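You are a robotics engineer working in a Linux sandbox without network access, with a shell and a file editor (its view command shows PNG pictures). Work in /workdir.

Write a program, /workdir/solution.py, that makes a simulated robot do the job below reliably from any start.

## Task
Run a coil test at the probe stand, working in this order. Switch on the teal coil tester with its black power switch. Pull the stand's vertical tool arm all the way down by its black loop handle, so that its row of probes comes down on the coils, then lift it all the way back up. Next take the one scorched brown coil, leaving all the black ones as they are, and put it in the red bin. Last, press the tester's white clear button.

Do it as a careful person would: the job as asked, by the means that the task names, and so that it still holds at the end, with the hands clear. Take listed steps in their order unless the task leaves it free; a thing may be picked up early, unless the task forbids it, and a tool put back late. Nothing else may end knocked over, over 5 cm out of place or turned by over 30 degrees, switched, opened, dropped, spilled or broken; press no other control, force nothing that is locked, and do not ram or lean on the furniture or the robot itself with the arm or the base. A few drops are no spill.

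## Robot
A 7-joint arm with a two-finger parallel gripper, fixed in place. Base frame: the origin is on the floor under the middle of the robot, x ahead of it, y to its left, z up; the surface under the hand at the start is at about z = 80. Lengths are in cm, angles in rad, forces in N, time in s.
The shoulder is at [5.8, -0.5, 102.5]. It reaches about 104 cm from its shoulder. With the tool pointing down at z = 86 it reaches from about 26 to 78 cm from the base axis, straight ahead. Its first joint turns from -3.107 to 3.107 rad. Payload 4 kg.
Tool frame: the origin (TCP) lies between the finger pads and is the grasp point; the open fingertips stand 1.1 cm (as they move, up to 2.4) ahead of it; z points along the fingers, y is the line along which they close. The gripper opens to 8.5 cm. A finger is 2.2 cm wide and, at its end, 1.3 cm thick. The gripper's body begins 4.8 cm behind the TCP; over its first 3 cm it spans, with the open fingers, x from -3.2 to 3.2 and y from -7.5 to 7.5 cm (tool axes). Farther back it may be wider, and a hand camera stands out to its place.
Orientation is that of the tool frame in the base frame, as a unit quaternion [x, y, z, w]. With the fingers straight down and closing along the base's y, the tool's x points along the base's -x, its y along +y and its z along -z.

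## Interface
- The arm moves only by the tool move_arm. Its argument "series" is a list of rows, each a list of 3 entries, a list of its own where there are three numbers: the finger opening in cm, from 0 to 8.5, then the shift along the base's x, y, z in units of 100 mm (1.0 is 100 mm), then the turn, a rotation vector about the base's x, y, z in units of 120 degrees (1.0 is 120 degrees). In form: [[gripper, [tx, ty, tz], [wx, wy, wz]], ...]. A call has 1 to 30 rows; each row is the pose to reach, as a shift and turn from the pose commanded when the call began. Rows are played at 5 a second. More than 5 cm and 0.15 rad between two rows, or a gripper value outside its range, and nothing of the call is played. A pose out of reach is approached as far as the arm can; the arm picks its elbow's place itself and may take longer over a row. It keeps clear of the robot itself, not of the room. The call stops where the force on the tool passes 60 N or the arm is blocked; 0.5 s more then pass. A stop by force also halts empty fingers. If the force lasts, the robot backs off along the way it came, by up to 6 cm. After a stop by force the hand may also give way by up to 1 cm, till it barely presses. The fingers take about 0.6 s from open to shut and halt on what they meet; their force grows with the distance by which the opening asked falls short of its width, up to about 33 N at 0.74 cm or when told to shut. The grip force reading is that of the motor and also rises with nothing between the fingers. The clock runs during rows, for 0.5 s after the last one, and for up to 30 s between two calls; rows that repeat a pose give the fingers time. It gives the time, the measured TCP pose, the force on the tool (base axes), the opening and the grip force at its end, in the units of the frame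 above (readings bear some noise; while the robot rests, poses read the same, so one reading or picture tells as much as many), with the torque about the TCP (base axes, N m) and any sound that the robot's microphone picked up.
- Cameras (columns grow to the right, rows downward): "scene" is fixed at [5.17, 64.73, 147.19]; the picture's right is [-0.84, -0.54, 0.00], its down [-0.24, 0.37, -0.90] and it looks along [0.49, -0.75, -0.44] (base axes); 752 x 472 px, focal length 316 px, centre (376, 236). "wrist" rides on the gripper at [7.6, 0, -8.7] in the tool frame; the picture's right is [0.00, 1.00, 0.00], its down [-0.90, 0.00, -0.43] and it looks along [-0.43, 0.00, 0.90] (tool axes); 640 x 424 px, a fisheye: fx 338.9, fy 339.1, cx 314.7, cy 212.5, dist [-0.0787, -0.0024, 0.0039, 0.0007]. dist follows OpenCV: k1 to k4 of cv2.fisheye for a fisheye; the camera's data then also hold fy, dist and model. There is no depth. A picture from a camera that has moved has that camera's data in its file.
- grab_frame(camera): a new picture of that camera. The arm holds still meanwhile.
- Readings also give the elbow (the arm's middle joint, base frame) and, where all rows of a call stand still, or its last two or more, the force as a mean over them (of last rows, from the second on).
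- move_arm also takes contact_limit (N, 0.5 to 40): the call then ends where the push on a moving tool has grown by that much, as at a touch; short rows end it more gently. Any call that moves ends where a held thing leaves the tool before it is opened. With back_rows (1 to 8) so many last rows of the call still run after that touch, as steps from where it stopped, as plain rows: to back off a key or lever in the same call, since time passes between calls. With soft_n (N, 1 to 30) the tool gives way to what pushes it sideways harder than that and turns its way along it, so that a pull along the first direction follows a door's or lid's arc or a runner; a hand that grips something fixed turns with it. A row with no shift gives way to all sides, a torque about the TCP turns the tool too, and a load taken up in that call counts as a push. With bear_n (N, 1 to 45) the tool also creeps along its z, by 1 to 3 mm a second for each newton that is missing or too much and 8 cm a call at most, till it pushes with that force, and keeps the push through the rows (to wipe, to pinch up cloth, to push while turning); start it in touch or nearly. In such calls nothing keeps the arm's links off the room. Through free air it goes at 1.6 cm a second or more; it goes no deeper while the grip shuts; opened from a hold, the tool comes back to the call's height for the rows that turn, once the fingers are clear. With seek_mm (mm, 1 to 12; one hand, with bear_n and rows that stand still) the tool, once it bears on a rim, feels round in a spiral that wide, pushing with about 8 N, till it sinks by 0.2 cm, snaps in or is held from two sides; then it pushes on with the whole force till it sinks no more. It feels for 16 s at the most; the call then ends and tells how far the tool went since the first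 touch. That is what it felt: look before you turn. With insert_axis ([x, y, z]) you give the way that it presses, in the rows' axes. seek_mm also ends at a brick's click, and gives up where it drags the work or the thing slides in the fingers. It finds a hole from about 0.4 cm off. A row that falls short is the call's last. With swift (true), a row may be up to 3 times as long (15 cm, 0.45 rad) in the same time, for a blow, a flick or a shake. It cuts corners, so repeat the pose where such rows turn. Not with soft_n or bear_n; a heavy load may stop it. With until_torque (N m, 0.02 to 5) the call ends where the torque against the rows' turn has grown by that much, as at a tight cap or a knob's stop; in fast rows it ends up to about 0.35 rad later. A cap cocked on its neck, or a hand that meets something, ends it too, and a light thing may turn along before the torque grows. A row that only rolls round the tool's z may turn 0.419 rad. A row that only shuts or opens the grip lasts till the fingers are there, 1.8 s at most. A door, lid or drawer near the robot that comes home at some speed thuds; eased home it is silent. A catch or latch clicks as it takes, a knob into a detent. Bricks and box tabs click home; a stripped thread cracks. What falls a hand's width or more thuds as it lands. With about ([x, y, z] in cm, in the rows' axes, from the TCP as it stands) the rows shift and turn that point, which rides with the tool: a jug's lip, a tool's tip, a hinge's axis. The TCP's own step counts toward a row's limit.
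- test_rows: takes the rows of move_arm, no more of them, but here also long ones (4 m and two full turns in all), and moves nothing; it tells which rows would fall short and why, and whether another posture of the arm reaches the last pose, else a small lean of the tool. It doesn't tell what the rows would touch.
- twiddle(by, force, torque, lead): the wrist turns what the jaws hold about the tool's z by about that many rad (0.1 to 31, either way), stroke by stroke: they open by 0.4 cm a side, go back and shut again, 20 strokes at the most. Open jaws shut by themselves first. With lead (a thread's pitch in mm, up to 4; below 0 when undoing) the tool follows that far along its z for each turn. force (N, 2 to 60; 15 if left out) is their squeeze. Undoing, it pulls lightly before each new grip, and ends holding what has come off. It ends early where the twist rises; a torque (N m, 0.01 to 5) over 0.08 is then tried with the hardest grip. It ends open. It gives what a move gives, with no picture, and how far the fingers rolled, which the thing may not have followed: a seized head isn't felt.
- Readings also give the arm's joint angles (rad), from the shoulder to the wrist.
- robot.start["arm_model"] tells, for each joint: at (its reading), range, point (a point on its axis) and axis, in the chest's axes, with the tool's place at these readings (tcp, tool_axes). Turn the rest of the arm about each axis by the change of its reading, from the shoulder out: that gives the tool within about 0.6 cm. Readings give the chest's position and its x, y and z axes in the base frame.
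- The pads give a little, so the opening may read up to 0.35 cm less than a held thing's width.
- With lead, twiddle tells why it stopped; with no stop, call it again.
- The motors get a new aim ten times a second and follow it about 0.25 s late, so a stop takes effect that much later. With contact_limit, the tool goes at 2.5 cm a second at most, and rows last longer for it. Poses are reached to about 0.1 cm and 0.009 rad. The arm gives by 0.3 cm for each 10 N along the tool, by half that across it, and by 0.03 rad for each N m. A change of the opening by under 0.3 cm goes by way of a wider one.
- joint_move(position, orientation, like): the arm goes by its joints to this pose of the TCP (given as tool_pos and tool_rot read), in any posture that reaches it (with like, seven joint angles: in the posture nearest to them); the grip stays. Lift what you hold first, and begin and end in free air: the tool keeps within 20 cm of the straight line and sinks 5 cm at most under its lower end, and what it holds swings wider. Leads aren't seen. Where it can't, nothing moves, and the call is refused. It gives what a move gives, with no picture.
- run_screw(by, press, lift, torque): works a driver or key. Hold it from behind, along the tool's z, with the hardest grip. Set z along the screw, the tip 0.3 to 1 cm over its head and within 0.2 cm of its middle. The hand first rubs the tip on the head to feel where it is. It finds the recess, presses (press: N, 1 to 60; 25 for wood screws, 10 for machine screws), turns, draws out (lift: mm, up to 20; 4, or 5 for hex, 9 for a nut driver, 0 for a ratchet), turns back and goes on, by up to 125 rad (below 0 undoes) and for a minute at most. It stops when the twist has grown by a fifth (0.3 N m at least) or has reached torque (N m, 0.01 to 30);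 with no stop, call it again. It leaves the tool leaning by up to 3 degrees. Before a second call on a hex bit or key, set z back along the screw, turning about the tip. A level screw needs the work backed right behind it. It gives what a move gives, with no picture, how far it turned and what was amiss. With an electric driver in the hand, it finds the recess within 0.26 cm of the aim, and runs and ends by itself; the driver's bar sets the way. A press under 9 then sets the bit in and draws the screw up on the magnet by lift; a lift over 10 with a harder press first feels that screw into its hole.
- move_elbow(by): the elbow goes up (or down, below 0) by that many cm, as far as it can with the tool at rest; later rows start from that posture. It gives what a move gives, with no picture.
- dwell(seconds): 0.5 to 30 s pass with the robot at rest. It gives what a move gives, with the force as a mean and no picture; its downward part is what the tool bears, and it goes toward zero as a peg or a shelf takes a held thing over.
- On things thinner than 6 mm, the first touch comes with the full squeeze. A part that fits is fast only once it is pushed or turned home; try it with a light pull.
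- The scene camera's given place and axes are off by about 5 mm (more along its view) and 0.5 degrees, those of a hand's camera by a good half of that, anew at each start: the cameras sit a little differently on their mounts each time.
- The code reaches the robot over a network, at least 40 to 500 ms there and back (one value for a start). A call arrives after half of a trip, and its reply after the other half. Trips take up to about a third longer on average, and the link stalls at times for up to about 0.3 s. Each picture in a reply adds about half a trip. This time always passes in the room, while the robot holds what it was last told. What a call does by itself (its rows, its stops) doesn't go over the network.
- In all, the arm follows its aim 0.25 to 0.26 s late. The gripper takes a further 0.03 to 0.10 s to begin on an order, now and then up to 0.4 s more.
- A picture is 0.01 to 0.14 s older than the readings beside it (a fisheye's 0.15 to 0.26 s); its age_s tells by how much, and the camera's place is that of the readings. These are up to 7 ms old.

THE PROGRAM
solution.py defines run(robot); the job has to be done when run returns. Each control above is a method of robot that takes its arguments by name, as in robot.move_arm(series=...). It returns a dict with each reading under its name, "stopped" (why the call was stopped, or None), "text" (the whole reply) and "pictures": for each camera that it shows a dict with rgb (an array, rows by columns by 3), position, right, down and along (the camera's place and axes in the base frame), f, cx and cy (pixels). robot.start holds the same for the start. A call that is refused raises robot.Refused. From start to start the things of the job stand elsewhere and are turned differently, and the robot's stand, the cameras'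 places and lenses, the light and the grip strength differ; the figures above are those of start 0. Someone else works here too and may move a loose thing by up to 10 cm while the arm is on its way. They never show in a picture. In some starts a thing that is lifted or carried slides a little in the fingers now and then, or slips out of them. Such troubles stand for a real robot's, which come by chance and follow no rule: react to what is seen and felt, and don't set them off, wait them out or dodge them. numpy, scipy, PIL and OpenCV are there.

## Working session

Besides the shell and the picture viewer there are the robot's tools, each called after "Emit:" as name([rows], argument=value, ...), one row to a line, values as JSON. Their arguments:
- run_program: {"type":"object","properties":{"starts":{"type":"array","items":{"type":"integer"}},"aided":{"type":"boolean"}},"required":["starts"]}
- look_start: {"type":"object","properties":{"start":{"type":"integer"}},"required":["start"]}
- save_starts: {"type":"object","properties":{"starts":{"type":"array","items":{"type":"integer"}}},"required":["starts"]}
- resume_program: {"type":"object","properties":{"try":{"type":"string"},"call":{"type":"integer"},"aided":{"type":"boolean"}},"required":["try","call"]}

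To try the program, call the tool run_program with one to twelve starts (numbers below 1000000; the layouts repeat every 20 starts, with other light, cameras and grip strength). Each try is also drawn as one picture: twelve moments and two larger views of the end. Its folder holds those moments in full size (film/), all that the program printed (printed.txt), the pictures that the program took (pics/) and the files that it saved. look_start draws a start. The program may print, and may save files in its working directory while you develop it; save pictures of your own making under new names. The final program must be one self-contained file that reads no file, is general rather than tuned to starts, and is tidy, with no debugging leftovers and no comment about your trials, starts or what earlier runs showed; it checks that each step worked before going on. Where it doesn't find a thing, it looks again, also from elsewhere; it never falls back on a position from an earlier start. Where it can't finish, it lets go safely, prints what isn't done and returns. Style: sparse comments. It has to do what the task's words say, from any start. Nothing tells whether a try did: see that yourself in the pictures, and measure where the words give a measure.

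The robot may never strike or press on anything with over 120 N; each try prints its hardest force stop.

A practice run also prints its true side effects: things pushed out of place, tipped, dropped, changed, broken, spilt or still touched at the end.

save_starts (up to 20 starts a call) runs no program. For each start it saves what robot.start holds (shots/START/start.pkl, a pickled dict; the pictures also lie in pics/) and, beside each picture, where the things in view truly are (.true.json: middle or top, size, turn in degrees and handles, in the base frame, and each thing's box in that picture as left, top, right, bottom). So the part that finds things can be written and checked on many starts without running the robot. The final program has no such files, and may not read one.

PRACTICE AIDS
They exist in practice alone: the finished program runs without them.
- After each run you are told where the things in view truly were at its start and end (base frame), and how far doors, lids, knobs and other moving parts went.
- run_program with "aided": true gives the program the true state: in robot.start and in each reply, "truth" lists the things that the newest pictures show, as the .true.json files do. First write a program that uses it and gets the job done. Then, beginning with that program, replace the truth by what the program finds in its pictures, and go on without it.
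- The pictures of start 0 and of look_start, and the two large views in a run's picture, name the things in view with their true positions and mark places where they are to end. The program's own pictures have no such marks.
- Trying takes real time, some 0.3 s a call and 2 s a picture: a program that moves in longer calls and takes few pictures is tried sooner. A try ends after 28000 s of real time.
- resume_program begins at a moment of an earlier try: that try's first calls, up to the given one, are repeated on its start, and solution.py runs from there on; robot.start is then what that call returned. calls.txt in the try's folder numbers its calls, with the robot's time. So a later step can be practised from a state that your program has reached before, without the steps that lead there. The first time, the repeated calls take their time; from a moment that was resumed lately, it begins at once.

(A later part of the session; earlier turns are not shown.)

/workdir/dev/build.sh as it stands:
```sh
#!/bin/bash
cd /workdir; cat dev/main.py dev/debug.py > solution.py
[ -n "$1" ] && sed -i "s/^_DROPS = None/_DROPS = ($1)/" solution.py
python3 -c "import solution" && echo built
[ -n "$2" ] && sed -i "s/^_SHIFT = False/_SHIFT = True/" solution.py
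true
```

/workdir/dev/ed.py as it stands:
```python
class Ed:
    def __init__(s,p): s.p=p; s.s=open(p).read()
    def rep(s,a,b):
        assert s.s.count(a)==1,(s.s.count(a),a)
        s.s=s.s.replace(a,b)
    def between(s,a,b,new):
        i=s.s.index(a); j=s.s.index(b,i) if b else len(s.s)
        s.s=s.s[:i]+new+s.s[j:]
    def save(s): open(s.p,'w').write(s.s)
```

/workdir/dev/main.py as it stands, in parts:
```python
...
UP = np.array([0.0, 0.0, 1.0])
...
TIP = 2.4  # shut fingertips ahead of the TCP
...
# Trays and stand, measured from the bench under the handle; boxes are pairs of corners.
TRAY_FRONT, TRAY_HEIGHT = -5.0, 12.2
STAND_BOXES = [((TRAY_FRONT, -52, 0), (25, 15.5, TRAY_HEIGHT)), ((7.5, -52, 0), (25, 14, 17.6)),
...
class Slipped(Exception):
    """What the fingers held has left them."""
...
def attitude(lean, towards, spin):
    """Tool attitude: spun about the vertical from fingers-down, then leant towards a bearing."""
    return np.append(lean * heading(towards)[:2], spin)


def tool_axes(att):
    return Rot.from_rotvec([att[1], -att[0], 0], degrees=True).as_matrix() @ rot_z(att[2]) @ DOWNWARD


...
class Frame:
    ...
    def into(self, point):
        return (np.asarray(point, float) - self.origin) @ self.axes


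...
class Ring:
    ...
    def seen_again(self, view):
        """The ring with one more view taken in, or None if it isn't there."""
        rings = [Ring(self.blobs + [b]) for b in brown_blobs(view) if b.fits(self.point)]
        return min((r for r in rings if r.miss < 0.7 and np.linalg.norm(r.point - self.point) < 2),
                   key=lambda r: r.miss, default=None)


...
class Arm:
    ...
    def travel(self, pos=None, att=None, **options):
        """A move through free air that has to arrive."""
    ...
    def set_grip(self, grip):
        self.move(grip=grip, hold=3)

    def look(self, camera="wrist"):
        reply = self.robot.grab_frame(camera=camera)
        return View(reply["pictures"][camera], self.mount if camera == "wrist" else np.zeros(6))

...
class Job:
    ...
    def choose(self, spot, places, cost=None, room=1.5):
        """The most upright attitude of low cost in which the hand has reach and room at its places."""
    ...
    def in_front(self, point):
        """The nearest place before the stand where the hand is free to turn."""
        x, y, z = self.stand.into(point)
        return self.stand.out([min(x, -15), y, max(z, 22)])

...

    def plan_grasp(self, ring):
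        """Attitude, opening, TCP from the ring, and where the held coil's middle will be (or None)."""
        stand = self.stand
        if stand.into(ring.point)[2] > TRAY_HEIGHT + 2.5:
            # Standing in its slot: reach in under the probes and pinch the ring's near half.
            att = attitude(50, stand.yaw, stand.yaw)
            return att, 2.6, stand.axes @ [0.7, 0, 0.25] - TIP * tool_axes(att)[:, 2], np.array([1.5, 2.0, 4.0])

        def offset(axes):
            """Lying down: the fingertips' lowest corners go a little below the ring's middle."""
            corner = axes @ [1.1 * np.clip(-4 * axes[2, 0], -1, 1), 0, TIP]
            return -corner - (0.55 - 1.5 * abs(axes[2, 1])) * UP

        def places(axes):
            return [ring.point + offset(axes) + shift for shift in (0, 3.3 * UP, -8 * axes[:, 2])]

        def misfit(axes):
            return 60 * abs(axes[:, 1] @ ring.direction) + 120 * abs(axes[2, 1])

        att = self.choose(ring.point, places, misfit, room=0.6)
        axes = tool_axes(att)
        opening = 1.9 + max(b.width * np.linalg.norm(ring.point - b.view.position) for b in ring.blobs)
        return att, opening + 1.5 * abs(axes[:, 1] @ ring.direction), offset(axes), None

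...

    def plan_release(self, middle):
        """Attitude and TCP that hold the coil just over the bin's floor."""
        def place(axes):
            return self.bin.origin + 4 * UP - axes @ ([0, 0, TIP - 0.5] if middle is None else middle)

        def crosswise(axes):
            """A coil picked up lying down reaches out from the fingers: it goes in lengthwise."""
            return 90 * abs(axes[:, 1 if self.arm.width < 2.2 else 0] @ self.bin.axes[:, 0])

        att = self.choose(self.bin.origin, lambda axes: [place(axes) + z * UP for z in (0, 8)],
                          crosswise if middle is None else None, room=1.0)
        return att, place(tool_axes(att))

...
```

Emit:
run_program(starts=[300,301,302,303,306,307,310,311,314,315,318,319], aided=true)

```text
start 300: the program ran to its end; ended at 182 s after 104 calls; force stops 0; side effects: none; picture: runs/009_start300/film.png
truly, at the start (base frame, cm): tester power switch middle [61.2, 16.5, 88.1], turned to 0.0 degrees (shut 0.0, open 90.0); vertical tool arm middle [67.8, -17.9, 119.8], slid to 0.0 (shut 0.0, open 11.4); coil part middle [67.8, -24.9, 94.2], turned -90.0 degrees; reject bin middle [33.9, -50.0, 82.5], turned 78.0 degrees
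truly, at the end (base frame, cm): tester power switch middle [61.2, 16.5, 88.1], turned to 90.0 degrees (shut 0.0, open 90.0); vertical tool arm middle [67.8, -17.9, 119.8], slid to 0.0 (shut 0.0, open 11.4); coil part middle [33.7, -49.0, 81.1], turned -6.0 degrees; reject bin middle [33.9, -50.0, 82.5], turned 78.0 degrees; tester clear button middle [61.2, 7.5, 87.1], slid to -0.0 (shut 0.0, open 0.4); third test probe middle [68.4, -10.8, 108.0], slid to -0.0 (shut 0.0, open 0.6); fourth test probe middle [68.4, -12.7, 108.0], slid to -0.0 (shut 0.0, open 0.6); fifth test probe middle [68.4, -16.9, 108.0], slid to -0.0 (shut 0.0, open 0.6); sixth test probe middle [68.4, -18.8, 108.0], slid to -0.0 (shut 0.0, open 0.6)
truly, parts that move: tester power switch turns from 0 (shut) to 90 (open) degrees: 0 at the start, 0 to 90 on the way, 90 at the end; vertical tool arm slides from 0 (shut) to 114 (open) mm: 0 at the start, 0 to 114 on the way, 0 at the end; tester clear button slides from 0 (shut) to 4 (open) mm: -0 at the start, -0 to 4 on the way, -0 at the end; second test probe slides from 0 (shut) to 6 (open) mm: -0 at the start, -0 to 3 on the way, -0 at the end; third test probe slides from 0 (shut) to 6 (open) mm: -0 at the start, -0 to 3.7 on the way, -0 at the end; fourth test probe slides from 0 (shut) to 6 (open) mm: -0 at the start, -0 to 3.9 on the way, -0 at the end; infeed speed switch turns from 0 (shut) to 90 (open) degrees: 0 at the start, 0 to 0 on the way, 0 at the end; infeed stop button slides from 0 (shut) to 4 (open) mm: -0 at the start, -0 to -0 on the way, -0 at the end
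TEST DROP after row 8
62 [61.19, -26.78, 101.37] test drop
TEST bin belief off by [-1.7  2.6  0. ]
The coil test is done.

start 301: the program ran to its end; ended at 182 s after 104 calls; force stops 0; side effects: none; picture: runs/009_start301/film.png
truly, at the start (base frame, cm): tester power switch middle [69.1, -31.6, 88.1], turned to 0.0 degrees (shut 0.0, open 90.0); vertical tool arm middle [49.5, -60.6, 119.8], slid to 0.0 (shut 0.0, open 11.4); coil part middle [44.5, -65.6, 94.2], turned -135.0 degrees; reject bin middle [25.7, -55.0, 82.5], turned 125.0 degrees; tester clear button middle [62.7, -38.0, 87.1], slid to -0.0 (shut 0.0, open 0.4)
truly, at the end (base frame, cm): tester power switch middle [69.1, -31.6, 88.1], turned to 89.9 degrees (shut 0.0, open 90.0); vertical tool arm middle [49.5, -60.6, 119.8], slid to 0.0 (shut 0.0, open 11.4); coil part middle [26.6, -52.1, 81.1], turned -64.0 degrees; reject bin middle [25.7, -55.0, 82.5], turned 125.0 degrees; tester clear button middle [62.7, -38.0, 87.1], slid to -0.0 (shut 0.0, open 0.4)
truly, parts that move: tester power switch turns from 0 (shut) to 90 (open) degrees: 0 at the start, 0 to 90 on the way, 89.9 at the end; vertical tool arm slides from 0 (shut) to 114 (open) mm: 0 at the start, 0 to 114 on the way, 0 at the end; tester clear button slides from 0 (shut) to 4 (open) mm: -0 at the start, -0 to 4 on the way, -0 at the end; first test probe slides from 0 (shut) to 6 (open) mm: -0 at the start, -0 to -0 on the way, -0 at the end; second test probe slides from 0 (shut) to 6 (open) mm: -0 at the start, -0 to 3 on the way, -0 at the end; third test probe slides from 0 (shut) to 6 (open) mm: -0 at the start, -0 to 3.7 on the way, -0 at the end; fourth test probe slides from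 0 (shut) to 6 (open) mm: -0 at the start, -0 to 3.9 on the way, -0 at the end; fifth test probe slides from 0 (shut) to 6 (open) mm: -0 at the start, -0 to 3.8 on the way, -0 at the end
TEST DROP after row 9
64 [36.32, -59.91, 101.52] test drop
TEST bin belief off by [2.4 4.6 0. ]
The coil test is done.

start 302: the program ran to its end; ended at 183 s after 106 calls; force stops 0; side effects: none; picture: runs/009_start302/film.png
truly, at the start (base frame, cm): tester power switch middle [58.5, -42.2, 88.1], turned to 0.0 degrees (shut 0.0, open 90.0); vertical tool arm middle [38.9, -71.2, 119.8], slid to 0.0 (shut 0.0, open 11.4); coil part middle [33.9, -76.2, 94.2], turned -135.0 degrees; reject bin middle [17.3, -62.2, 82.5], turned 48.0 degrees; tester clear button middle [52.1, -48.6, 87.1], slid to -0.0 (shut 0.0, open 0.4)
truly, at the end (base frame, cm): tester power switch middle [58.5, -42.2, 88.1], turned to 90.0 degrees (shut 0.0, open 90.0); vertical tool arm middle [38.9, -71.2, 119.8], slid to 0.0 (shut 0.0, open 11.4); coil part middle [18.5, -61.7, 81.1], turned -116.0 degrees; reject bin middle [17.3, -62.2, 82.5], turned 48.0 degrees; tester clear button middle [52.1, -48.6, 87.1], slid to -0.0 (shut 0.0, open 0.4)
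truly, parts that move: tester power switch turns from 0 (shut) to 90 (open) degrees: 0 at the start, 0 to 90 on the way, 90 at the end; vertical tool arm slides from 0 (shut) to 114 (open) mm: 0 at the start, 0 to 114 on the way, 0 at the end; tester clear button slides from 0 (shut) to 4 (open) mm: -0 at the start, -0 to 4 on the way, -0 at the end; second test probe slides from 0 (shut) to 6 (open) mm: -0 at the start, -0 to 3 on the way, -0 at the end; third test probe slides from 0 (shut) to 6 (open) mm: -0 at the start, -0 to 3.7 on the way, -0 at the end; fourth test probe slides from 0 (shut) to 6 (open) mm: -0 at the start, -0 to 3.9 on the way, -0 at the end; fifth test probe slides from 0 (shut) to 6 (open) mm: -0 at the start, -0 to 3.8 on the way, -0 at the end; infeed speed switch turns from 0 (shut) to 90 (open) degrees: 0 at the start, 0 to 0 on the way, 0 at the end
TEST DROP after row 6
65 [30.81, -75.96, 101.01] test drop
TEST bin belief off by [1.2 4.2 0. ]
The coil test is done.

start 303: the program ran to its end; ended at 197 s after 124 calls; force stops 0; side effects: none; picture: runs/009_start303/film.png
truly, at the start (base frame, cm): tester power switch middle [71.2, 16.5, 88.1], turned to 0.0 degrees (shut 0.0, open 90.0); vertical tool arm middle [77.8, -17.9, 119.8], slid to 0.0 (shut 0.0, open 11.4); coil part middle [77.8, -24.9, 94.2], turned -90.0 degrees; reject bin middle [43.9, -58.3, 82.5], turned -91.0 degrees
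truly, at the end (base frame, cm): tester power switch middle [71.2, 16.5, 88.1], turned to 90.0 degrees (shut 0.0, open 90.0); vertical tool arm middle [77.8, -17.9, 119.8], slid to -0.0 (shut 0.0, open 11.4); coil part middle [42.5, -56.5, 81.1], turned -83.0 degrees; reject bin middle [43.9, -58.3, 82.5], turned -91.0 degrees; tester clear button middle [71.2, 7.5, 87.1], slid to -0.0 (shut 0.0, open 0.4)
truly, parts that move: tester power switch turns from 0 (shut) to 90 (open) degrees: 0 at the start, 0 to 90 on the way, 90 at the end; vertical tool arm slides from 0 (shut) to 114 (open) mm: 0 at the start, 0 to 114 on the way, -0 at the end; infeed speed switch turns from 0 (shut) to 90 (open) degrees: 0 at the start, 0 to 0 on the way, 0 at the end; tester clear button slides from 0 (shut) to 4 (open) mm: -0 at the start, -0 to 4 on the way, -0 at the end; first test probe slides from 0 (shut) to 6 (open) mm: -0 at the start, -0 to -0 on the way, -0 at the end; second test probe slides from 0 (shut) to 6 (open) mm: -0 at the start, -0 to 3 on the way, -0 at the end; third test probe slides from 0 (shut) to 6 (open) mm: -0 at the start, -0 to 3.7 on the way, -0 at the end; infeed stop button slides from 0 (shut) to 4 (open) mm: -0 at the start, -0 to -0 on the way, -0 at the end
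TEST DROP after row 4
63 [76.06, -26.88, 100.16] test drop
79 [42.69, -54.73, 101.51] stopped in row 10: the held thing left the tool; the commanded pose is now the measured one
TEST bin belief off by [-6.6 -3.1  0. ]
The coil test is done.

start 306: the program ran to its end; ended at 194 s after 109 calls; force stops 0; side effects: none; picture: runs/009_start306/film.png
truly, at the start (base frame, cm): tester power switch middle [51.4, -42.2, 88.1], turned to 0.0 degrees (shut 0.0, open 90.0); vertical tool arm middle [31.8, -71.2, 119.8], slid to 0.0 (shut 0.0, open 11.4); coil part middle [26.8, -76.2, 94.2], turned -135.0 degrees; reject bin middle [25.8, -45.0, 82.5], turned 2.0 degrees; tester clear button middle [45.1, -48.6, 87.1], slid to -0.0 (shut 0.0, open 0.4); first test probe middle [41.6, -62.3, 108.0], slid to -0.0 (shut 0.0, open 0.6); second test probe middle [40.2, -63.6, 108.0], slid to -0.0 (shut 0.0, open 0.6)
truly, at the end (base frame, cm): tester power switch middle [51.4, -42.2, 88.1], turned to 90.0 degrees (shut 0.0, open 90.0); vertical tool arm middle [31.8, -71.2, 119.8], slid to 0.0 (shut 0.0, open 11.4); coil part middle [24.2, -44.3, 81.1], turned 10.0 degrees; reject bin middle [25.8, -45.0, 82.5], turned 2.0 degrees; tester clear button middle [45.1, -48.6, 87.1], slid to -0.0 (shut 0.0, open 0.4)
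truly, parts that move: tester power switch turns from 0 (shut) to 90 (open) degrees: 0 at the start, 0 to 90 on the way, 90 at the end; vertical tool arm slides from 0 (shut) to 114 (open) mm: 0 at the start, 0 to 114 on the way, 0 at the end; tester clear button slides from 0 (shut) to 4 (open) mm: -0 at the start, -0 to 4 on the way, -0 at the end; first test probe slides from 0 (shut) to 6 (open) mm: -0 at the start, -0 to -0 on the way, -0 at the end; second test probe slides from 0 (shut) to 6 (open) mm: -0 at the start, -0 to 3 on the way, -0 at the end; third test probe slides from 0 (shut) to 6 (open) mm: -0 at the start, -0 to 3.7 on the way, -0 at the end; fourth test probe slides from 0 (shut) to 6 (open) mm: -0 at the start, -0 to 3.9 on the way, -0 at the end; fifth test probe slides from 0 (shut) to 6 (open) mm: -0 at the start, -0 to 3.8 on the way, -0 at the end
TEST DROP after row 6
65 [23.79, -76.09, 101.09] test drop
TEST bin belief off by [-2.6 -2.8  0. ]
The coil test is done.

start 307: the program ran to its end; ended at 183 s after 103 calls; force stops 0; side effects: none; picture: runs/009_start307/film.png
truly, at the start (base frame, cm): tester power switch middle [51.4, -35.1, 88.1], turned to 0.0 degrees (shut 0.0, open 90.0); vertical tool arm middle [31.8, -64.1, 119.8], slid to 0.0 (shut 0.0, open 11.4); coil part middle [26.8, -69.1, 94.2], turned -135.0 degrees; reject bin middle [27.2, -35.6, 82.5], turned 114.0 degrees; tester clear button middle [45.1, -41.5, 87.1], slid to -0.0 (shut 0.0, open 0.4); first test probe middle [41.6, -55.2, 108.0], slid to -0.0 (shut 0.0, open 0.6); second test probe middle [40.2, -56.6, 108.0], slid to -0.0 (shut 0.0, open 0.6)
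truly, at the end (base frame, cm): tester power switch middle [51.4, -35.1, 88.1], turned to 90.0 degrees (shut 0.0, open 90.0); vertical tool arm middle [31.8, -64.1, 119.8], slid to 0.0 (shut 0.0, open 11.4); coil part middle [27.7, -33.7, 81.1], turned -63.0 degrees; reject bin middle [27.2, -35.6, 82.5], turned 114.0 degrees; tester clear button middle [45.1, -41.5, 87.1], slid to -0.0 (shut 0.0, open 0.4); fifth test probe middle [32.9, -63.8, 108.0], slid to -0.0 (shut 0.0, open 0.6)
truly, parts that move: tester power switch turns from 0 (shut) to 90 (open) degrees: 0 at the start, 0 to 90 on the way, 90 at the end; vertical tool arm slides from 0 (shut) to 114 (open) mm: 0 at the start, 0 to 114 on the way, 0 at the end; tester clear button slides from 0 (shut) to 4 (open) mm: -0 at the start, -0 to 4 on the way, -0 at the end; first test probe slides from 0 (shut) to 6 (open) mm: -0 at the start, -0 to -0 on the way, -0 at the end; second test probe slides from 0 (shut) to 6 (open) mm: -0 at the start, -0 to 3 on the way, -0 at the end; third test probe slides from 0 (shut) to 6 (open) mm: -0 at the start, -0 to 3.7 on the way, -0 at the end; fourth test probe slides from 0 (shut) to 6 (open) mm: -0 at the start, -0 to 3.9 on the way, -0 at the end; fifth test probe slides from 0 (shut) to 6 (open) mm: -0 at the start, -0 to 3.8 on the way, -0 at the end
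TEST DROP after row 8
63 [20.76, -65.84, 101.27] test drop
TEST bin belief off by [-5.3  1.6  0. ]
The coil test is done.

start 310: the program ran to its end; ended at 213 s after 104 calls; force stops 0; side effects: none; picture: runs/009_start310/film.png
truly, at the start (base frame, cm): tester power switch middle [51.4, -42.2, 88.1], turned to 0.0 degrees (shut 0.0, open 90.0); vertical tool arm middle [31.8, -71.2, 119.8], slid to 0.0 (shut 0.0, open 11.4); coil part middle [26.8, -76.2, 94.2], turned -135.0 degrees; reject bin middle [8.3, -58.9, 82.5], turned 131.0 degrees; tester clear button middle [45.1, -48.6, 87.1], slid to -0.0 (shut 0.0, open 0.4); first test probe middle [41.6, -62.3, 108.0], slid to -0.0 (shut 0.0, open 0.6); second test probe middle [40.2, -63.6, 108.0], slid to -0.0 (shut 0.0, open 0.6); third test probe middle [37.2, -66.6, 108.0], slid to -0.0 (shut 0.0, open 0.6); fourth test probe middle [35.9, -67.9, 108.0], slid to -0.0 (shut 0.0, open 0.6)
truly, at the end (base frame, cm): tester power switch middle [51.4, -42.2, 88.1], turned to 90.0 degrees (shut 0.0, open 90.0); vertical tool arm middle [31.8, -71.2, 119.8], slid to 0.0 (shut 0.0, open 11.4); coil part middle [7.4, -57.0, 81.1], turned -47.0 degrees; reject bin middle [8.3, -58.9, 82.5], turned 131.0 degrees; tester clear button middle [45.1, -48.6, 87.1], slid to -0.0 (shut 0.0, open 0.4)
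truly, parts that move: tester power switch turns from 0 (shut) to 90 (open) degrees: 0 at the start, 0 to 90 on the way, 90 at the end; vertical tool arm slides from 0 (shut) to 114 (open) mm: 0 at the start, 0 to 114 on the way, 0 at the end; tester clear button slides from 0 (shut) to 4 (open) mm: -0 at the start, -0 to 4 on the way, -0 at the end; first test probe slides from 0 (shut) to 6 (open) mm: -0 at the start, -0 to -0 on the way, -0 at the end; second test probe slides from 0 (shut) to 6 (open) mm: -0 at the start, -0 to 3 on the way, -0 at the end; third test probe slides from 0 (shut) to 6 (open) mm: -0 at the start, -0 to 3.7 on the way, -0 at the end; fourth test probe slides from 0 (shut) to 6 (open) mm: -0 at the start, -0 to 3.9 on the way, -0 at the end; fifth test probe slides from 0 (shut) to 6 (open) mm: -0 at the start, -0 to 3.8 on the way, -0 at the end
TEST DROP after row 8
64 [20.23, -72.37, 101.3] test drop
TEST bin belief off by [4.  8.9 0. ]
The coil test is done.

start 311: the program ran to its end; ended at 198 s after 115 calls; force stops 0; side effects: none; picture: runs/009_start311/film.png
truly, at the start (base frame, cm): tester power switch middle [66.2, 6.5, 88.1], turned to 0.0 degrees (shut 0.0, open 90.0); vertical tool arm middle [72.8, -27.9, 119.8], slid to 0.0 (shut 0.0, open 11.4); coil part middle [72.8, -34.9, 94.2], turned -90.0 degrees; reject bin middle [36.6, -64.1, 82.5], turned -152.0 degrees; tester clear button middle [66.2, -2.5, 87.1], slid to -0.0 (shut 0.0, open 0.4); first test probe middle [73.4, -14.7, 108.0], slid to -0.0 (shut 0.0, open 0.6)
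truly, at the end (base frame, cm): tester power switch middle [66.2, 6.5, 88.1], turned to 90.0 degrees (shut 0.0, open 90.0); vertical tool arm middle [72.8, -27.9, 119.8], slid to 0.0 (shut 0.0, open 11.4); coil part middle [34.9, -65.1, 81.1], turned 26.0 degrees; reject bin middle [36.6, -64.1, 82.5], turned -151.0 degrees; tester clear button middle [66.2, -2.5, 87.1], slid to -0.0 (shut 0.0, open 0.4)
truly, parts that move: tester power switch turns from 0 (shut) to 90 (open) degrees: 0 at the start, 0 to 90 on the way, 90 at the end; vertical tool arm slides from 0 (shut) to 114 (open) mm: 0 at the start, 0 to 114 on the way, 0 at the end; tester clear button slides from 0 (shut) to 4 (open) mm: -0 at the start, -0 to 4 on the way, -0 at the end; first test probe slides from 0 (shut) to 6 (open) mm: -0 at the start, -0 to -0 on the way, -0 at the end; second test probe slides from 0 (shut) to 6 (open) mm: -0 at the start, -0 to 3 on the way, -0 at the end; third test probe slides from 0 (shut) to 6 (open) mm: -0 at the start, -0 to 3.7 on the way, -0 at the end; fourth test probe slides from 0 (shut) to 6 (open) mm: -0 at the start, -0 to 3.9 on the way, -0 at the end; fifth test probe slides from 0 (shut) to 6 (open) mm: -0 at the start, -0 to 3.8 on the way, -0 at the end
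TEST DROP after row 4
67 [70.99, -36.93, 100.0] test drop
TEST bin belief off by [-0.1 -8.4  0. ]
98 [36.51, -64.02, 86.38] stopped in row 9: the force on the tool changed by as much as was asked; the commanded pose now lies on the ro
The coil test is done.

start 314: the program ran to its end; ended at 171 s after 103 calls; force stops 0; side effects: none; picture: runs/009_start314/film.png
truly, at the start (base frame, cm): tester power switch middle [71.2, 11.5, 88.1], turned to 0.0 degrees (shut 0.0, open 90.0); vertical tool arm middle [77.8, -22.9, 119.8], slid to 0.0 (shut 0.0, open 11.4); coil part middle [77.8, -29.9, 94.2], turned -90.0 degrees; reject bin middle [47.6, 8.8, 82.5], turned -57.0 degrees; tester clear button middle [71.2, 2.5, 87.1], slid to -0.0 (shut 0.0, open 0.4)
truly, at the end (base frame, cm): tester power switch middle [71.2, 11.5, 88.1], turned to 90.0 degrees (shut 0.0, open 90.0); vertical tool arm middle [77.8, -22.9, 119.8], slid to 0.0 (shut 0.0, open 11.4); coil part middle [46.9, 10.7, 81.1], turned -55.0 degrees; reject bin middle [47.6, 8.8, 82.5], turned -57.0 degrees; tester clear button middle [71.2, 2.5, 87.1], slid to -0.0 (shut 0.0, open 0.4)
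truly, parts that move: tester power switch turns from 0 (shut) to 90 (open) degrees: 0 at the start, 0 to 90 on the way, 90 at the end; vertical tool arm slides from 0 (shut) to 114 (open) mm: 0 at the start, 0 to 114 on the way, 0 at the end; tester clear button slides from 0 (shut) to 4 (open) mm: -0 at the start, -0 to 4 on the way, -0 at the end; second test probe slides from 0 (shut) to 6 (open) mm: -0 at the start, -0 to 3 on the way, -0 at the end; third test probe slides from 0 (shut) to 6 (open) mm: -0 at the start, -0 to 3.7 on the way, -0 at the end; fourth test probe slides from 0 (shut) to 6 (open) mm: -0 at the start, -0 to 3.9 on the way, -0 at the end; infeed speed switch turns from 0 (shut) to 90 (open) degrees: 0 at the start, 0 to 0 on the way, 0 at the end; infeed stop button slides from 0 (shut) to 4 (open) mm: -0 at the start, -0 to -0 on the way, -0 at the end
TEST DROP after row 6
63 [75.71, -31.91, 100.97] test drop
TEST bin belief off by [-0.7 -4.1  0. ]
The coil test is done.

start 315: the program ran to its end; ended at 191 s after 104 calls; force stops 0; side effects: none; picture: runs/009_start315/film.png
truly, at the start (base frame, cm): tester power switch middle [71.2, 11.5, 88.1], turned to 0.0 degrees (shut 0.0, open 90.0); vertical tool arm middle [77.8, -22.9, 119.8], slid to 0.0 (shut 0.0, open 11.4); coil part middle [77.8, -29.9, 94.2], turned -90.0 degrees; reject bin middle [44.5, -7.4, 82.5], turned 161.0 degrees; tester clear button middle [71.2, 2.5, 87.1], slid to -0.0 (shut 0.0, open 0.4)
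truly, at the end (base frame, cm): tester power switch middle [71.2, 11.5, 88.1], turned to 90.0 degrees (shut 0.0, open 90.0); vertical tool arm middle [77.8, -22.9, 119.8], slid to -0.0 (shut 0.0, open 11.4); coil part middle [42.8, -5.6, 81.1], turned -18.0 degrees; reject bin middle [44.5, -7.4, 82.5], turned 161.0 degrees; tester clear button middle [71.2, 2.5, 87.1], slid to -0.0 (shut 0.0, open 0.4)
truly, parts that move: tester power switch turns from 0 (shut) to 90 (open) degrees: 0 at the start, 0 to 90 on the way, 90 at the end; vertical tool arm slides from 0 (shut) to 114 (open) mm: 0 at the start, 0 to 114 on the way, -0 at the end; tester clear button slides from 0 (shut) to 4 (open) mm: -0 at the start, -0 to 4 on the way, -0 at the end; seventh test probe slides from 0 (shut) to 6 (open) mm: -0 at the start, -0 to -0 on the way, -0 at the end; second test probe slides from 0 (shut) to 6 (open) mm: -0 at the start, -0 to 3 on the way, -0 at the end; third test probe slides from 0 (shut) to 6 (open) mm: -0 at the start, -0 to 3.7 on the way, -0 at the end; fourth test probe slides from 0 (shut) to 6 (open) mm: -0 at the start, -0 to 3.9 on the way, -0 at the end; infeed speed switch turns from 0 (shut) to 90 (open) degrees: 0 at the start, 0 to 0 on the way, 0 at the end
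TEST DROP after row 4
65 [75.69, -32.03, 100.12] test drop
TEST bin belief off by [-9.1 -2.8  0. ]
The coil test is done.

start 318: the program ran to its end; ended at 168 s after 104 calls; force stops 0; side effects: none; picture: runs/009_start318/film.png
truly, at the start (base frame, cm): tester power switch middle [62.0, -24.5, 88.1], turned to 0.0 degrees (shut 0.0, open 90.0); vertical tool arm middle [42.4, -53.5, 119.8], slid to 0.0 (shut 0.0, open 11.4); coil part middle [37.4, -58.5, 94.2], turned -135.0 degrees; reject bin middle [2.1, -58.8, 82.5], turned -89.0 degrees; tester clear button middle [55.7, -30.9, 87.1], slid to -0.0 (shut 0.0, open 0.4)
truly, at the end (base frame, cm): tester power switch middle [62.0, -24.5, 88.1], turned to 90.0 degrees (shut 0.0, open 90.0); vertical tool arm middle [42.4, -53.5, 119.8], slid to 0.0 (shut 0.0, open 11.4); coil part middle [0.9, -58.9, 81.1], turned 171.0 degrees; reject bin middle [2.1, -58.8, 82.5], turned -89.0 degrees; tester clear button middle [55.7, -30.9, 87.1], slid to -0.0 (shut 0.0, open 0.4); third test probe middle [47.8, -48.9, 108.0], slid to -0.0 (shut 0.0, open 0.6); fourth test probe middle [46.5, -50.3, 108.0], slid to -0.0 (shut 0.0, open 0.6); fifth test probe middle [43.5, -53.2, 108.0], slid to -0.0 (shut 0.0, open 0.6); sixth test probe middle [42.2, -54.6, 108.0], slid to -0.0 (shut 0.0, open 0.6); seventh test probe middle [39.2, -57.5, 108.0], slid to -0.0 (shut 0.0, open 0.6)
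truly, parts that move: tester power switch turns from 0 (shut) to 90 (open) degrees: 0 at the start, 0 to 90 on the way, 90 at the end; vertical tool arm slides from 0 (shut) to 114 (open) mm: 0 at the start, 0 to 114 on the way, 0 at the end; tester clear button slides from 0 (shut) to 4 (open) mm: -0 at the start, -0 to 4 on the way, -0 at the end; first test probe slides from 0 (shut) to 6 (open) mm: -0 at the start, -0 to -0 on the way, -0 at the end; second test probe slides from 0 (shut) to 6 (open) mm: -0 at the start, -0 to 3 on the way, -0 at the end; third test probe slides from 0 (shut) to 6 (open) mm: -0 at the start, -0 to 3.7 on the way, -0 at the end; fourth test probe slides from 0 (shut) to 6 (open) mm: -0 at the start, -0 to 3.9 on the way, -0 at the end; fifth test probe slides from 0 (shut) to 6 (open) mm: -0 at the start, -0 to 3.8 on the way, -0 at the end
TEST DROP after row 2
64 [34.61, -58.57, 99.15] test drop
TEST bin belief off by [-5.   0.5  0. ]
The coil test is done.

start 319: the program ran to its end; ended at 223 s after 126 calls; force stops 0; side effects: none; picture: runs/009_start319/film.png
truly, at the start (base frame, cm): tester power switch middle [66.2, 11.5, 88.1], turned to 0.0 degrees (shut 0.0, open 90.0); vertical tool arm middle [72.8, -22.9, 119.8], slid to 0.0 (shut 0.0, open 11.4); coil part middle [72.8, -29.9, 94.2], turned -90.0 degrees; reject bin middle [51.4, -60.2, 82.5], turned -27.0 degrees; tester clear button middle [66.2, 2.5, 87.1], slid to -0.0 (shut 0.0, open 0.4)
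truly, at the end (base frame, cm): tester power switch middle [66.2, 11.5, 88.1], turned to 90.0 degrees (shut 0.0, open 90.0); vertical tool arm middle [72.8, -22.9, 119.8], slid to 0.0 (shut 0.0, open 11.4); coil part middle [49.5, -58.6, 81.1], turned -33.0 degrees; reject bin middle [51.4, -60.2, 82.5], turned -27.0 degrees; tester clear button middle [66.2, 2.5, 87.1], slid to -0.0 (shut 0.0, open 0.4)
truly, parts that move: tester power switch turns from 0 (shut) to 90 (open) degrees: 0 at the start, 0 to 90 on the way, 90 at the end; vertical tool arm slides from 0 (shut) to 114 (open) mm: 0 at the start, 0 to 114 on the way, 0 at the end; tester clear button slides from 0 (shut) to 4 (open) mm: -0 at the start, -0 to 4 on the way, -0 at the end; second test probe slides from 0 (shut) to 6 (open) mm: -0 at the start, -0 to 3 on the way, -0 at the end; third test probe slides from 0 (shut) to 6 (open) mm: -0 at the start, -0 to 3.7 on the way, -0 at the end; fourth test probe slides from 0 (shut) to 6 (open) mm: -0 at the start, -0 to 3.9 on the way, -0 at the end; infeed speed switch turns from 0 (shut) to 90 (open) degrees: 0 at the start, 0 to 0 on the way, 0 at the end; infeed stop button slides from 0 (shut) to 4 (open) mm: -0 at the start, -0 to -0 on the way, -0 at the end
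TEST DROP after row 6
65 [70.49, -31.88, 101.1] test drop
82 [54.31, -30.87, 101.2] stopped in row 7: the held thing left the tool; the commanded pose is now the measured one
TEST bin belief off by [-2.2  4.4  0. ]
110 [51.1, -59.43, 86.77] stopped in row 9: the force on the tool changed by as much as was asked; the commanded pose now lies on the ro
The coil test is done.
```

```bash
cd /workdir && for s in 303 319; do echo == $s; grep -v "reject bin" runs/009_start$s/log.txt | sed -n '/test drop/,$p' | sed 's/ q \[[^]]*\]//; s/(blob.*//' | grep -v "picture\|find_rings\|find_bin\|holds" | awk '!(/truth/ && $0==p){print} /truth/{p=$0}' | cut -c1-130 | sed -n '4,42p'; done
```

```text
== 303
      truth coil part [74.5, -24.6, 92.7] -92.0 84
67 t118.0 13 [63.5, -25.27, 107.63] [50. -1. -1.] F [0.3, 0.1, 0.1] w 8.56 
69 t119.7 5 [63.43, -34.27, 107.65] [50. -0. -1.] F [-0.1, -0.6, 0.1] w 8.56 
    find_coil ring([ 72.24 -26.52  93.16] miss 0.06 dir -0 
    plan_grasp ([24.99 -0.62 -1.41], 3.54, [-0.02  0.    2.09], None) [0.4s]
71 t122.0 6 [68.84, -26.56, 102.53] [25. -1. -2.] F [0.3, 0.6, -0.3] w 3.55 
    seen_again ring([ 72.2  -26.55  93.2 ] miss 0.08 dir -1 
73 t123.5 4 [70.64, -26.76, 98.29] [25. -1. -2.] F [0.2, -0.2, -0.1] w 3.55 
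    seen_again ring([ 72.17 -26.53  93.2 ] miss 0.08 dir -2 
75 t125.6 4 [72.12, -26.59, 95.17] [25. -1. -2.] F [0.3, -0.7, 0.2] w 3.55 
76 t127.5 4 [72.12, -26.59, 95.21] [25. -1. -2.] F [-0.1, 0.0, 0.2] w 0.68 
77 t129.5 7 [71.45, -26.61, 98.56] [25. -1. -2.] F [-0.2, 0.2, -0.8] w 0.68 
78 t132.2 7 [55.62, -26.34, 102.16] [25. -1. -2.] F [-0.3, 0.1, -0.1] w 0.68 
79 t134.7 10 [42.69, -54.73, 101.51] [  6.  -8. -36.] F [-0.3, -1.9, 2.0] w 0.0 STOP stopped in row 10: the held thing left the to
80 t136.2 4 [42.3, -54.09, 105.52] [  6.  -8. -36.] F [-0.3, -0.3, -0.1] w 0.0 
81 t137.8 4 [42.46, -55.31, 101.55] [  6.  -9. -37.] F [0.3, -0.3, -0.4] w 0.0 
      truth coil part [54.7, -38.3, 80.7] -106.0 84
83 t139.7 4 [43.85, -48.1, 101.26] [  6.  -9. -36.] F [-0.2, 0.4, -0.2] w 0.0 
85 t141.3 5 [38.46, -55.4, 101.9] [  6.  -8. -36.] F [-0.1, -0.4, -0.2] w 0.0 
87 t144.0 9 [56.92, -35.66, 101.49] [  4.  -3. -19.] F [0.2, 0.1, 0.1] w 0.0 
89 t146.5 5 [53.93, -44.09, 102.0] [  4.  -3. -19.] F [-0.1, -0.2, -0.1] w 0.0 
    find_coil ring([ 55.99 -40.63  81.33] miss 0.05 dir -17 
    plan_grasp ([  0.    -0.   -18.71], 2.78, [-0.   -0.    1.85], None) [0.0s]
91 t148.2 5 [56.11, -40.46, 91.29] [  0.  -0. -19.] F [0.2, 0.1, -0.7] w 2.81 
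    seen_again ring([ 55.99 -40.7   81.04] miss 0.15 dir -17 
93 t149.6 4 [56.21, -40.58, 86.45] [  0.  -0. -19.] F [-0.2, -0.2, -0.5] w 2.81 
    seen_again ring([ 56.01 -40.73  80.95] miss 0.17 dir -17 
95 t151.7 4 [56.13, -40.47, 82.72] [  0.  -0. -19.] F [-0.5, 0.7, 0.3] w 2.81 
96 t153.3 4 [56.13, -40.47, 82.74] [  0.  -0. -19.] F [0.1, -0.1, 0.3] w 0.65 
97 t155.4 7 [55.52, -40.54, 86.21] [  0.  -0. -19.] F [0.8, 0.7, -0.2] w 0.68 
98 t157.4 7 [55.35, -40.63, 102.09] [  0.  -0. -19.] F [-0.1, 0.5, -1.5] w 0.68 
99 t159.5 7 [42.28, -55.41, 101.78] [  6.  -9. -37.] F [-0.3, -0.5, -0.5] w 0.68 
      truth coil part [42.1, -53.0, 99.4] -127.0 75
TEST bin belief off by [-6.6 -3.1  0. ]
    plan_release ([  2.29  -4.44 -22.69], [ 37.24 -61.14  86.02]) [0.1s]
101 t161.5 5 [37.19, -60.84, 94.19] [  2.  -4. -23.] F [-0.1, -0.5, -0.7] w 0.68 
      truth coil part [36.2, -58.4, 91.7] -113.0 77
103 t163.7 5 [42.78, -55.25, 101.59] [  6.  -8. -37.] F [-0.0, 0.6, 0.5] w 0.68 
      truth coil part [42.6, -52.9, 98.8] -127.0 68
== 319
      truth coil part [68.9, -29.2, 92.7] -98.0 84
69 t127.1 13 [58.6, -30.23, 107.44] [50.  0.  0.] F [0.0, 0.4, -0.1] w 8.5 
71 t129.0 5 [58.6, -39.23, 107.44] [50.  0.  0.] F [-0.1, -0.5, -0.0] w 8.5 
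    find_coil ring([ 66.67 -30.78  92.9 ] miss 0.01 dir -5 
    plan_grasp ([24.84 -2.81 -6.45], 3.54, [-0.02  0.    2.09], None) [0.3s]
73 t131.7 7 [63.25, -30.43, 102.32] [25. -3. -6.] F [-0.1, 0.4, 0.2] w 3.54 
    seen_again ring([ 66.56 -30.8   92.98] miss 0.03 dir -6 
75 t133.6 4 [50.61, -30.32, 102.18] [25. -3. -6.] F [0.1, -0.6, -0.7] w 3.54 
76 t134.5 1 [50.69, -30.6, 101.98] [25. -3. -6.] F [-0.8, -0.8, 0.3] w 3.54 
77 t136.4 6 [65.16, -30.52, 98.2] [25. -3. -6.] F [0.4, -0.1, 0.0] w 3.54 
    seen_again ring([ 66.55 -30.8   92.94] miss 0.05 dir -6 
79 t139.5 4 [66.56, -30.75, 94.99] [25. -3. -6.] F [0.2, -0.7, 0.0] w 3.54 
80 t141.4 4 [66.64, -30.7, 95.0] [25. -3. -6.] F [-0.0, -0.0, 0.4] w 0.7 
81 t143.6 7 [65.91, -30.72, 98.3] [25. -3. -6.] F [0.9, 0.2, 0.3] w 0.65 
82 t145.6 7 [54.31, -30.87, 101.2] [25. -3. -6.] F [-1.2, -1.8, 2.4] w 0.0 STOP stopped in row 7: the held thing left the tool; th
83 t147.5 5 [52.75, -30.46, 104.74] [25. -3. -6.] F [0.1, -0.3, -0.2] w 0.0 
84 t150.8 9 [48.6, -56.03, 101.07] [  9. -11. -33.] F [-0.0, -0.3, 0.0] w 0.0 
      truth coil part [66.8, -29.2, 92.7] -92.0 84
86 t154.5 10 [56.13, -26.59, 101.59] [ -0.   0. -12.] F [-0.0, 1.0, 0.4] w 0.0 
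88 t156.4 5 [54.21, -35.37, 101.51] [ -0.   0. -12.] F [-0.1, -0.5, 0.2] w 0.0 
90 t159.6 11 [58.63, -23.21, 107.48] [50.  0.  0.] F [0.2, 0.2, -0.1] w 8.5 
92 t161.6 5 [58.68, -32.11, 107.45] [50.  0.  0.] F [-0.0, -0.4, -0.1] w 8.5 
    find_coil ring([ 64.6  -31.    92.94] miss 0.04 dir -2 
    plan_grasp ([19.83 -2.58 -7.42], 3.28, [ 0.21 -0.03  2.08], None) [0.4s]
94 t164.6 8 [62.1, -30.59, 102.47] [20. -3. -7.] F [-0.0, -0.2, 0.2] w 3.24 
    seen_again ring([ 64.59 -31.01  92.93] miss 0.05 dir -2 
96 t166.4 4 [63.61, -30.72, 98.28] [20. -3. -7.] F [0.3, -0.2, -0.0] w 3.24 
    seen_again ring([ 64.61 -31.02  92.93] miss 0.05 dir -2 
98 t168.7 4 [64.83, -30.97, 94.94] [20. -2. -7.] F [-0.2, -0.1, 0.3] w 3.24 
99 t170.4 4 [64.82, -30.96, 94.9] [20. -3. -7.] F [0.3, 0.1, 0.2] w 0.68 
100 t172.7 7 [64.09, -30.93, 98.3] [20. -3. -7.] F [0.0, 0.2, -1.2] w 0.65 
101 t174.5 6 [50.66, -30.99, 102.05] [20. -2. -7.] F [0.1, -0.9, -1.0] w 0.65 
102 t177.1 9 [48.5, -55.93, 101.11] [  9. -12. -32.] F [0.3, -0.5, 0.1] w 0.65 
      truth coil part [51.1, -55.6, 98.4] -123.0 78
TEST bin belief off by [-2.2  4.4  0. ]
    plan_release ([ 8.5  -5.27 48.2 ], [ 48.84 -55.43  85.87]) [0.1s]
104 t181.3 14 [48.88, -55.28, 93.85] [ 8. -5. 48.] F [-0.2, 0.4, -0.3] w 0.65 
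      truth coil part [48.8, -53.3, 90.7] -42.0 66
106 t185.5 14 [48.47, -56.04, 101.09] [  9. -11. -32.] F [0.1, -0.3, -0.0] w 0.65 
```

```bash
cd /workdir/dev && cat > e2.py <<'EOF'
from ed import Ed
e=Ed('main.py')
e.rep('TRAY_FRONT, TRAY_HEIGHT = -5.0, 12.2','TRAY_FRONT, TRAY_HEIGHT = -5.0, 12.0')
e.between('    def plan_grasp','    def plan_release','''    def in_slot(self, ring):
        x, _, z = self.stand.into(ring.point)
        return x > 4.5 and z > TRAY_HEIGHT + 2.7

    def grasp_point(self, ring, axes):
        along = axes[:, 2]
        if self.in_slot(ring):
            return ring.point + self.stand.axes @ [0.7, 0, 0.25] - TIP * along
        # The fingertips straddle a lying ring with their lowest corners just clear of what it lies on.
        height = self.stand.into(ring.point)[2]
        depth = min(0.85, height - TRAY_HEIGHT * (height > TRAY_HEIGHT - 1) - 0.12)
        corner = 1.1 * abs(axes[2, 0]) + 1.5 * abs(axes[2, 1])
        return ring.point + along * [0.9, 0.9, 0] - TIP * along + (corner - depth) * UP

    def plan_grasp(self, ring):
        """Attitude, opening, and where in the tool frame an upright coil's middle will be (or None)."""
        def places(axes):
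            return [self.grasp_point(ring, axes) + shift for shift in (0, 3.3 * UP, -8 * axes[:, 2])]

        def misfit(axes):
            return 60 * abs(axes[:, 1] @ ring.direction) + 120 * abs(axes[2, 1])

        if self.in_slot(ring):
            return attitude(50, self.stand.yaw, self.stand.yaw), 2.6, np.array([1.5, 2.0, 4.0])
        att = self.choose(ring.point, places, misfit, room=0.5)
        width = max(b.width * np.linalg.norm(ring.point - b.view.position) for b in ring.blobs)
        return att, 1.9 + width + 1.5 * abs(tool_axes(att)[:, 1] @ ring.direction), None

    def pick(self, ring):
        """Take the coil by its ring; returns the point of the tool frame to bring over the bin's middle."""
        arm = self.arm
        att, opening, middle = self.plan_grasp(ring)
        axes = tool_axes(att)
        for back, move in ((8, self.go), (3.5, arm.travel)):
            move(self.grasp_point(ring, axes) - back * axes[:, 2], att, grip=opening, hold=2)
            ring = ring.seen_again(arm.look())
            if ring is None:
                raise Slipped()
        if arm.move(self.grasp_point(ring, axes), step=0.5, hold=1, contact_limit=4):
            arm.move(arm.pos - 0.15 * axes[:, 2])
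        arm.set_grip(0)
        if not 0.25 < arm.width < 3.4:
            arm.set_grip(opening)
            raise Slipped()
        arm.carrying = True
        arm.move(arm.pos + self.stand.axes @ [-0.7, 0, 3.3], step=0.5)
        arm.travel(self.in_front(arm.pos), step=2.5)
        return middle

''')
e.save()
EOF
python3 e2.py && ./build.sh 4,24
```

```text
built
```

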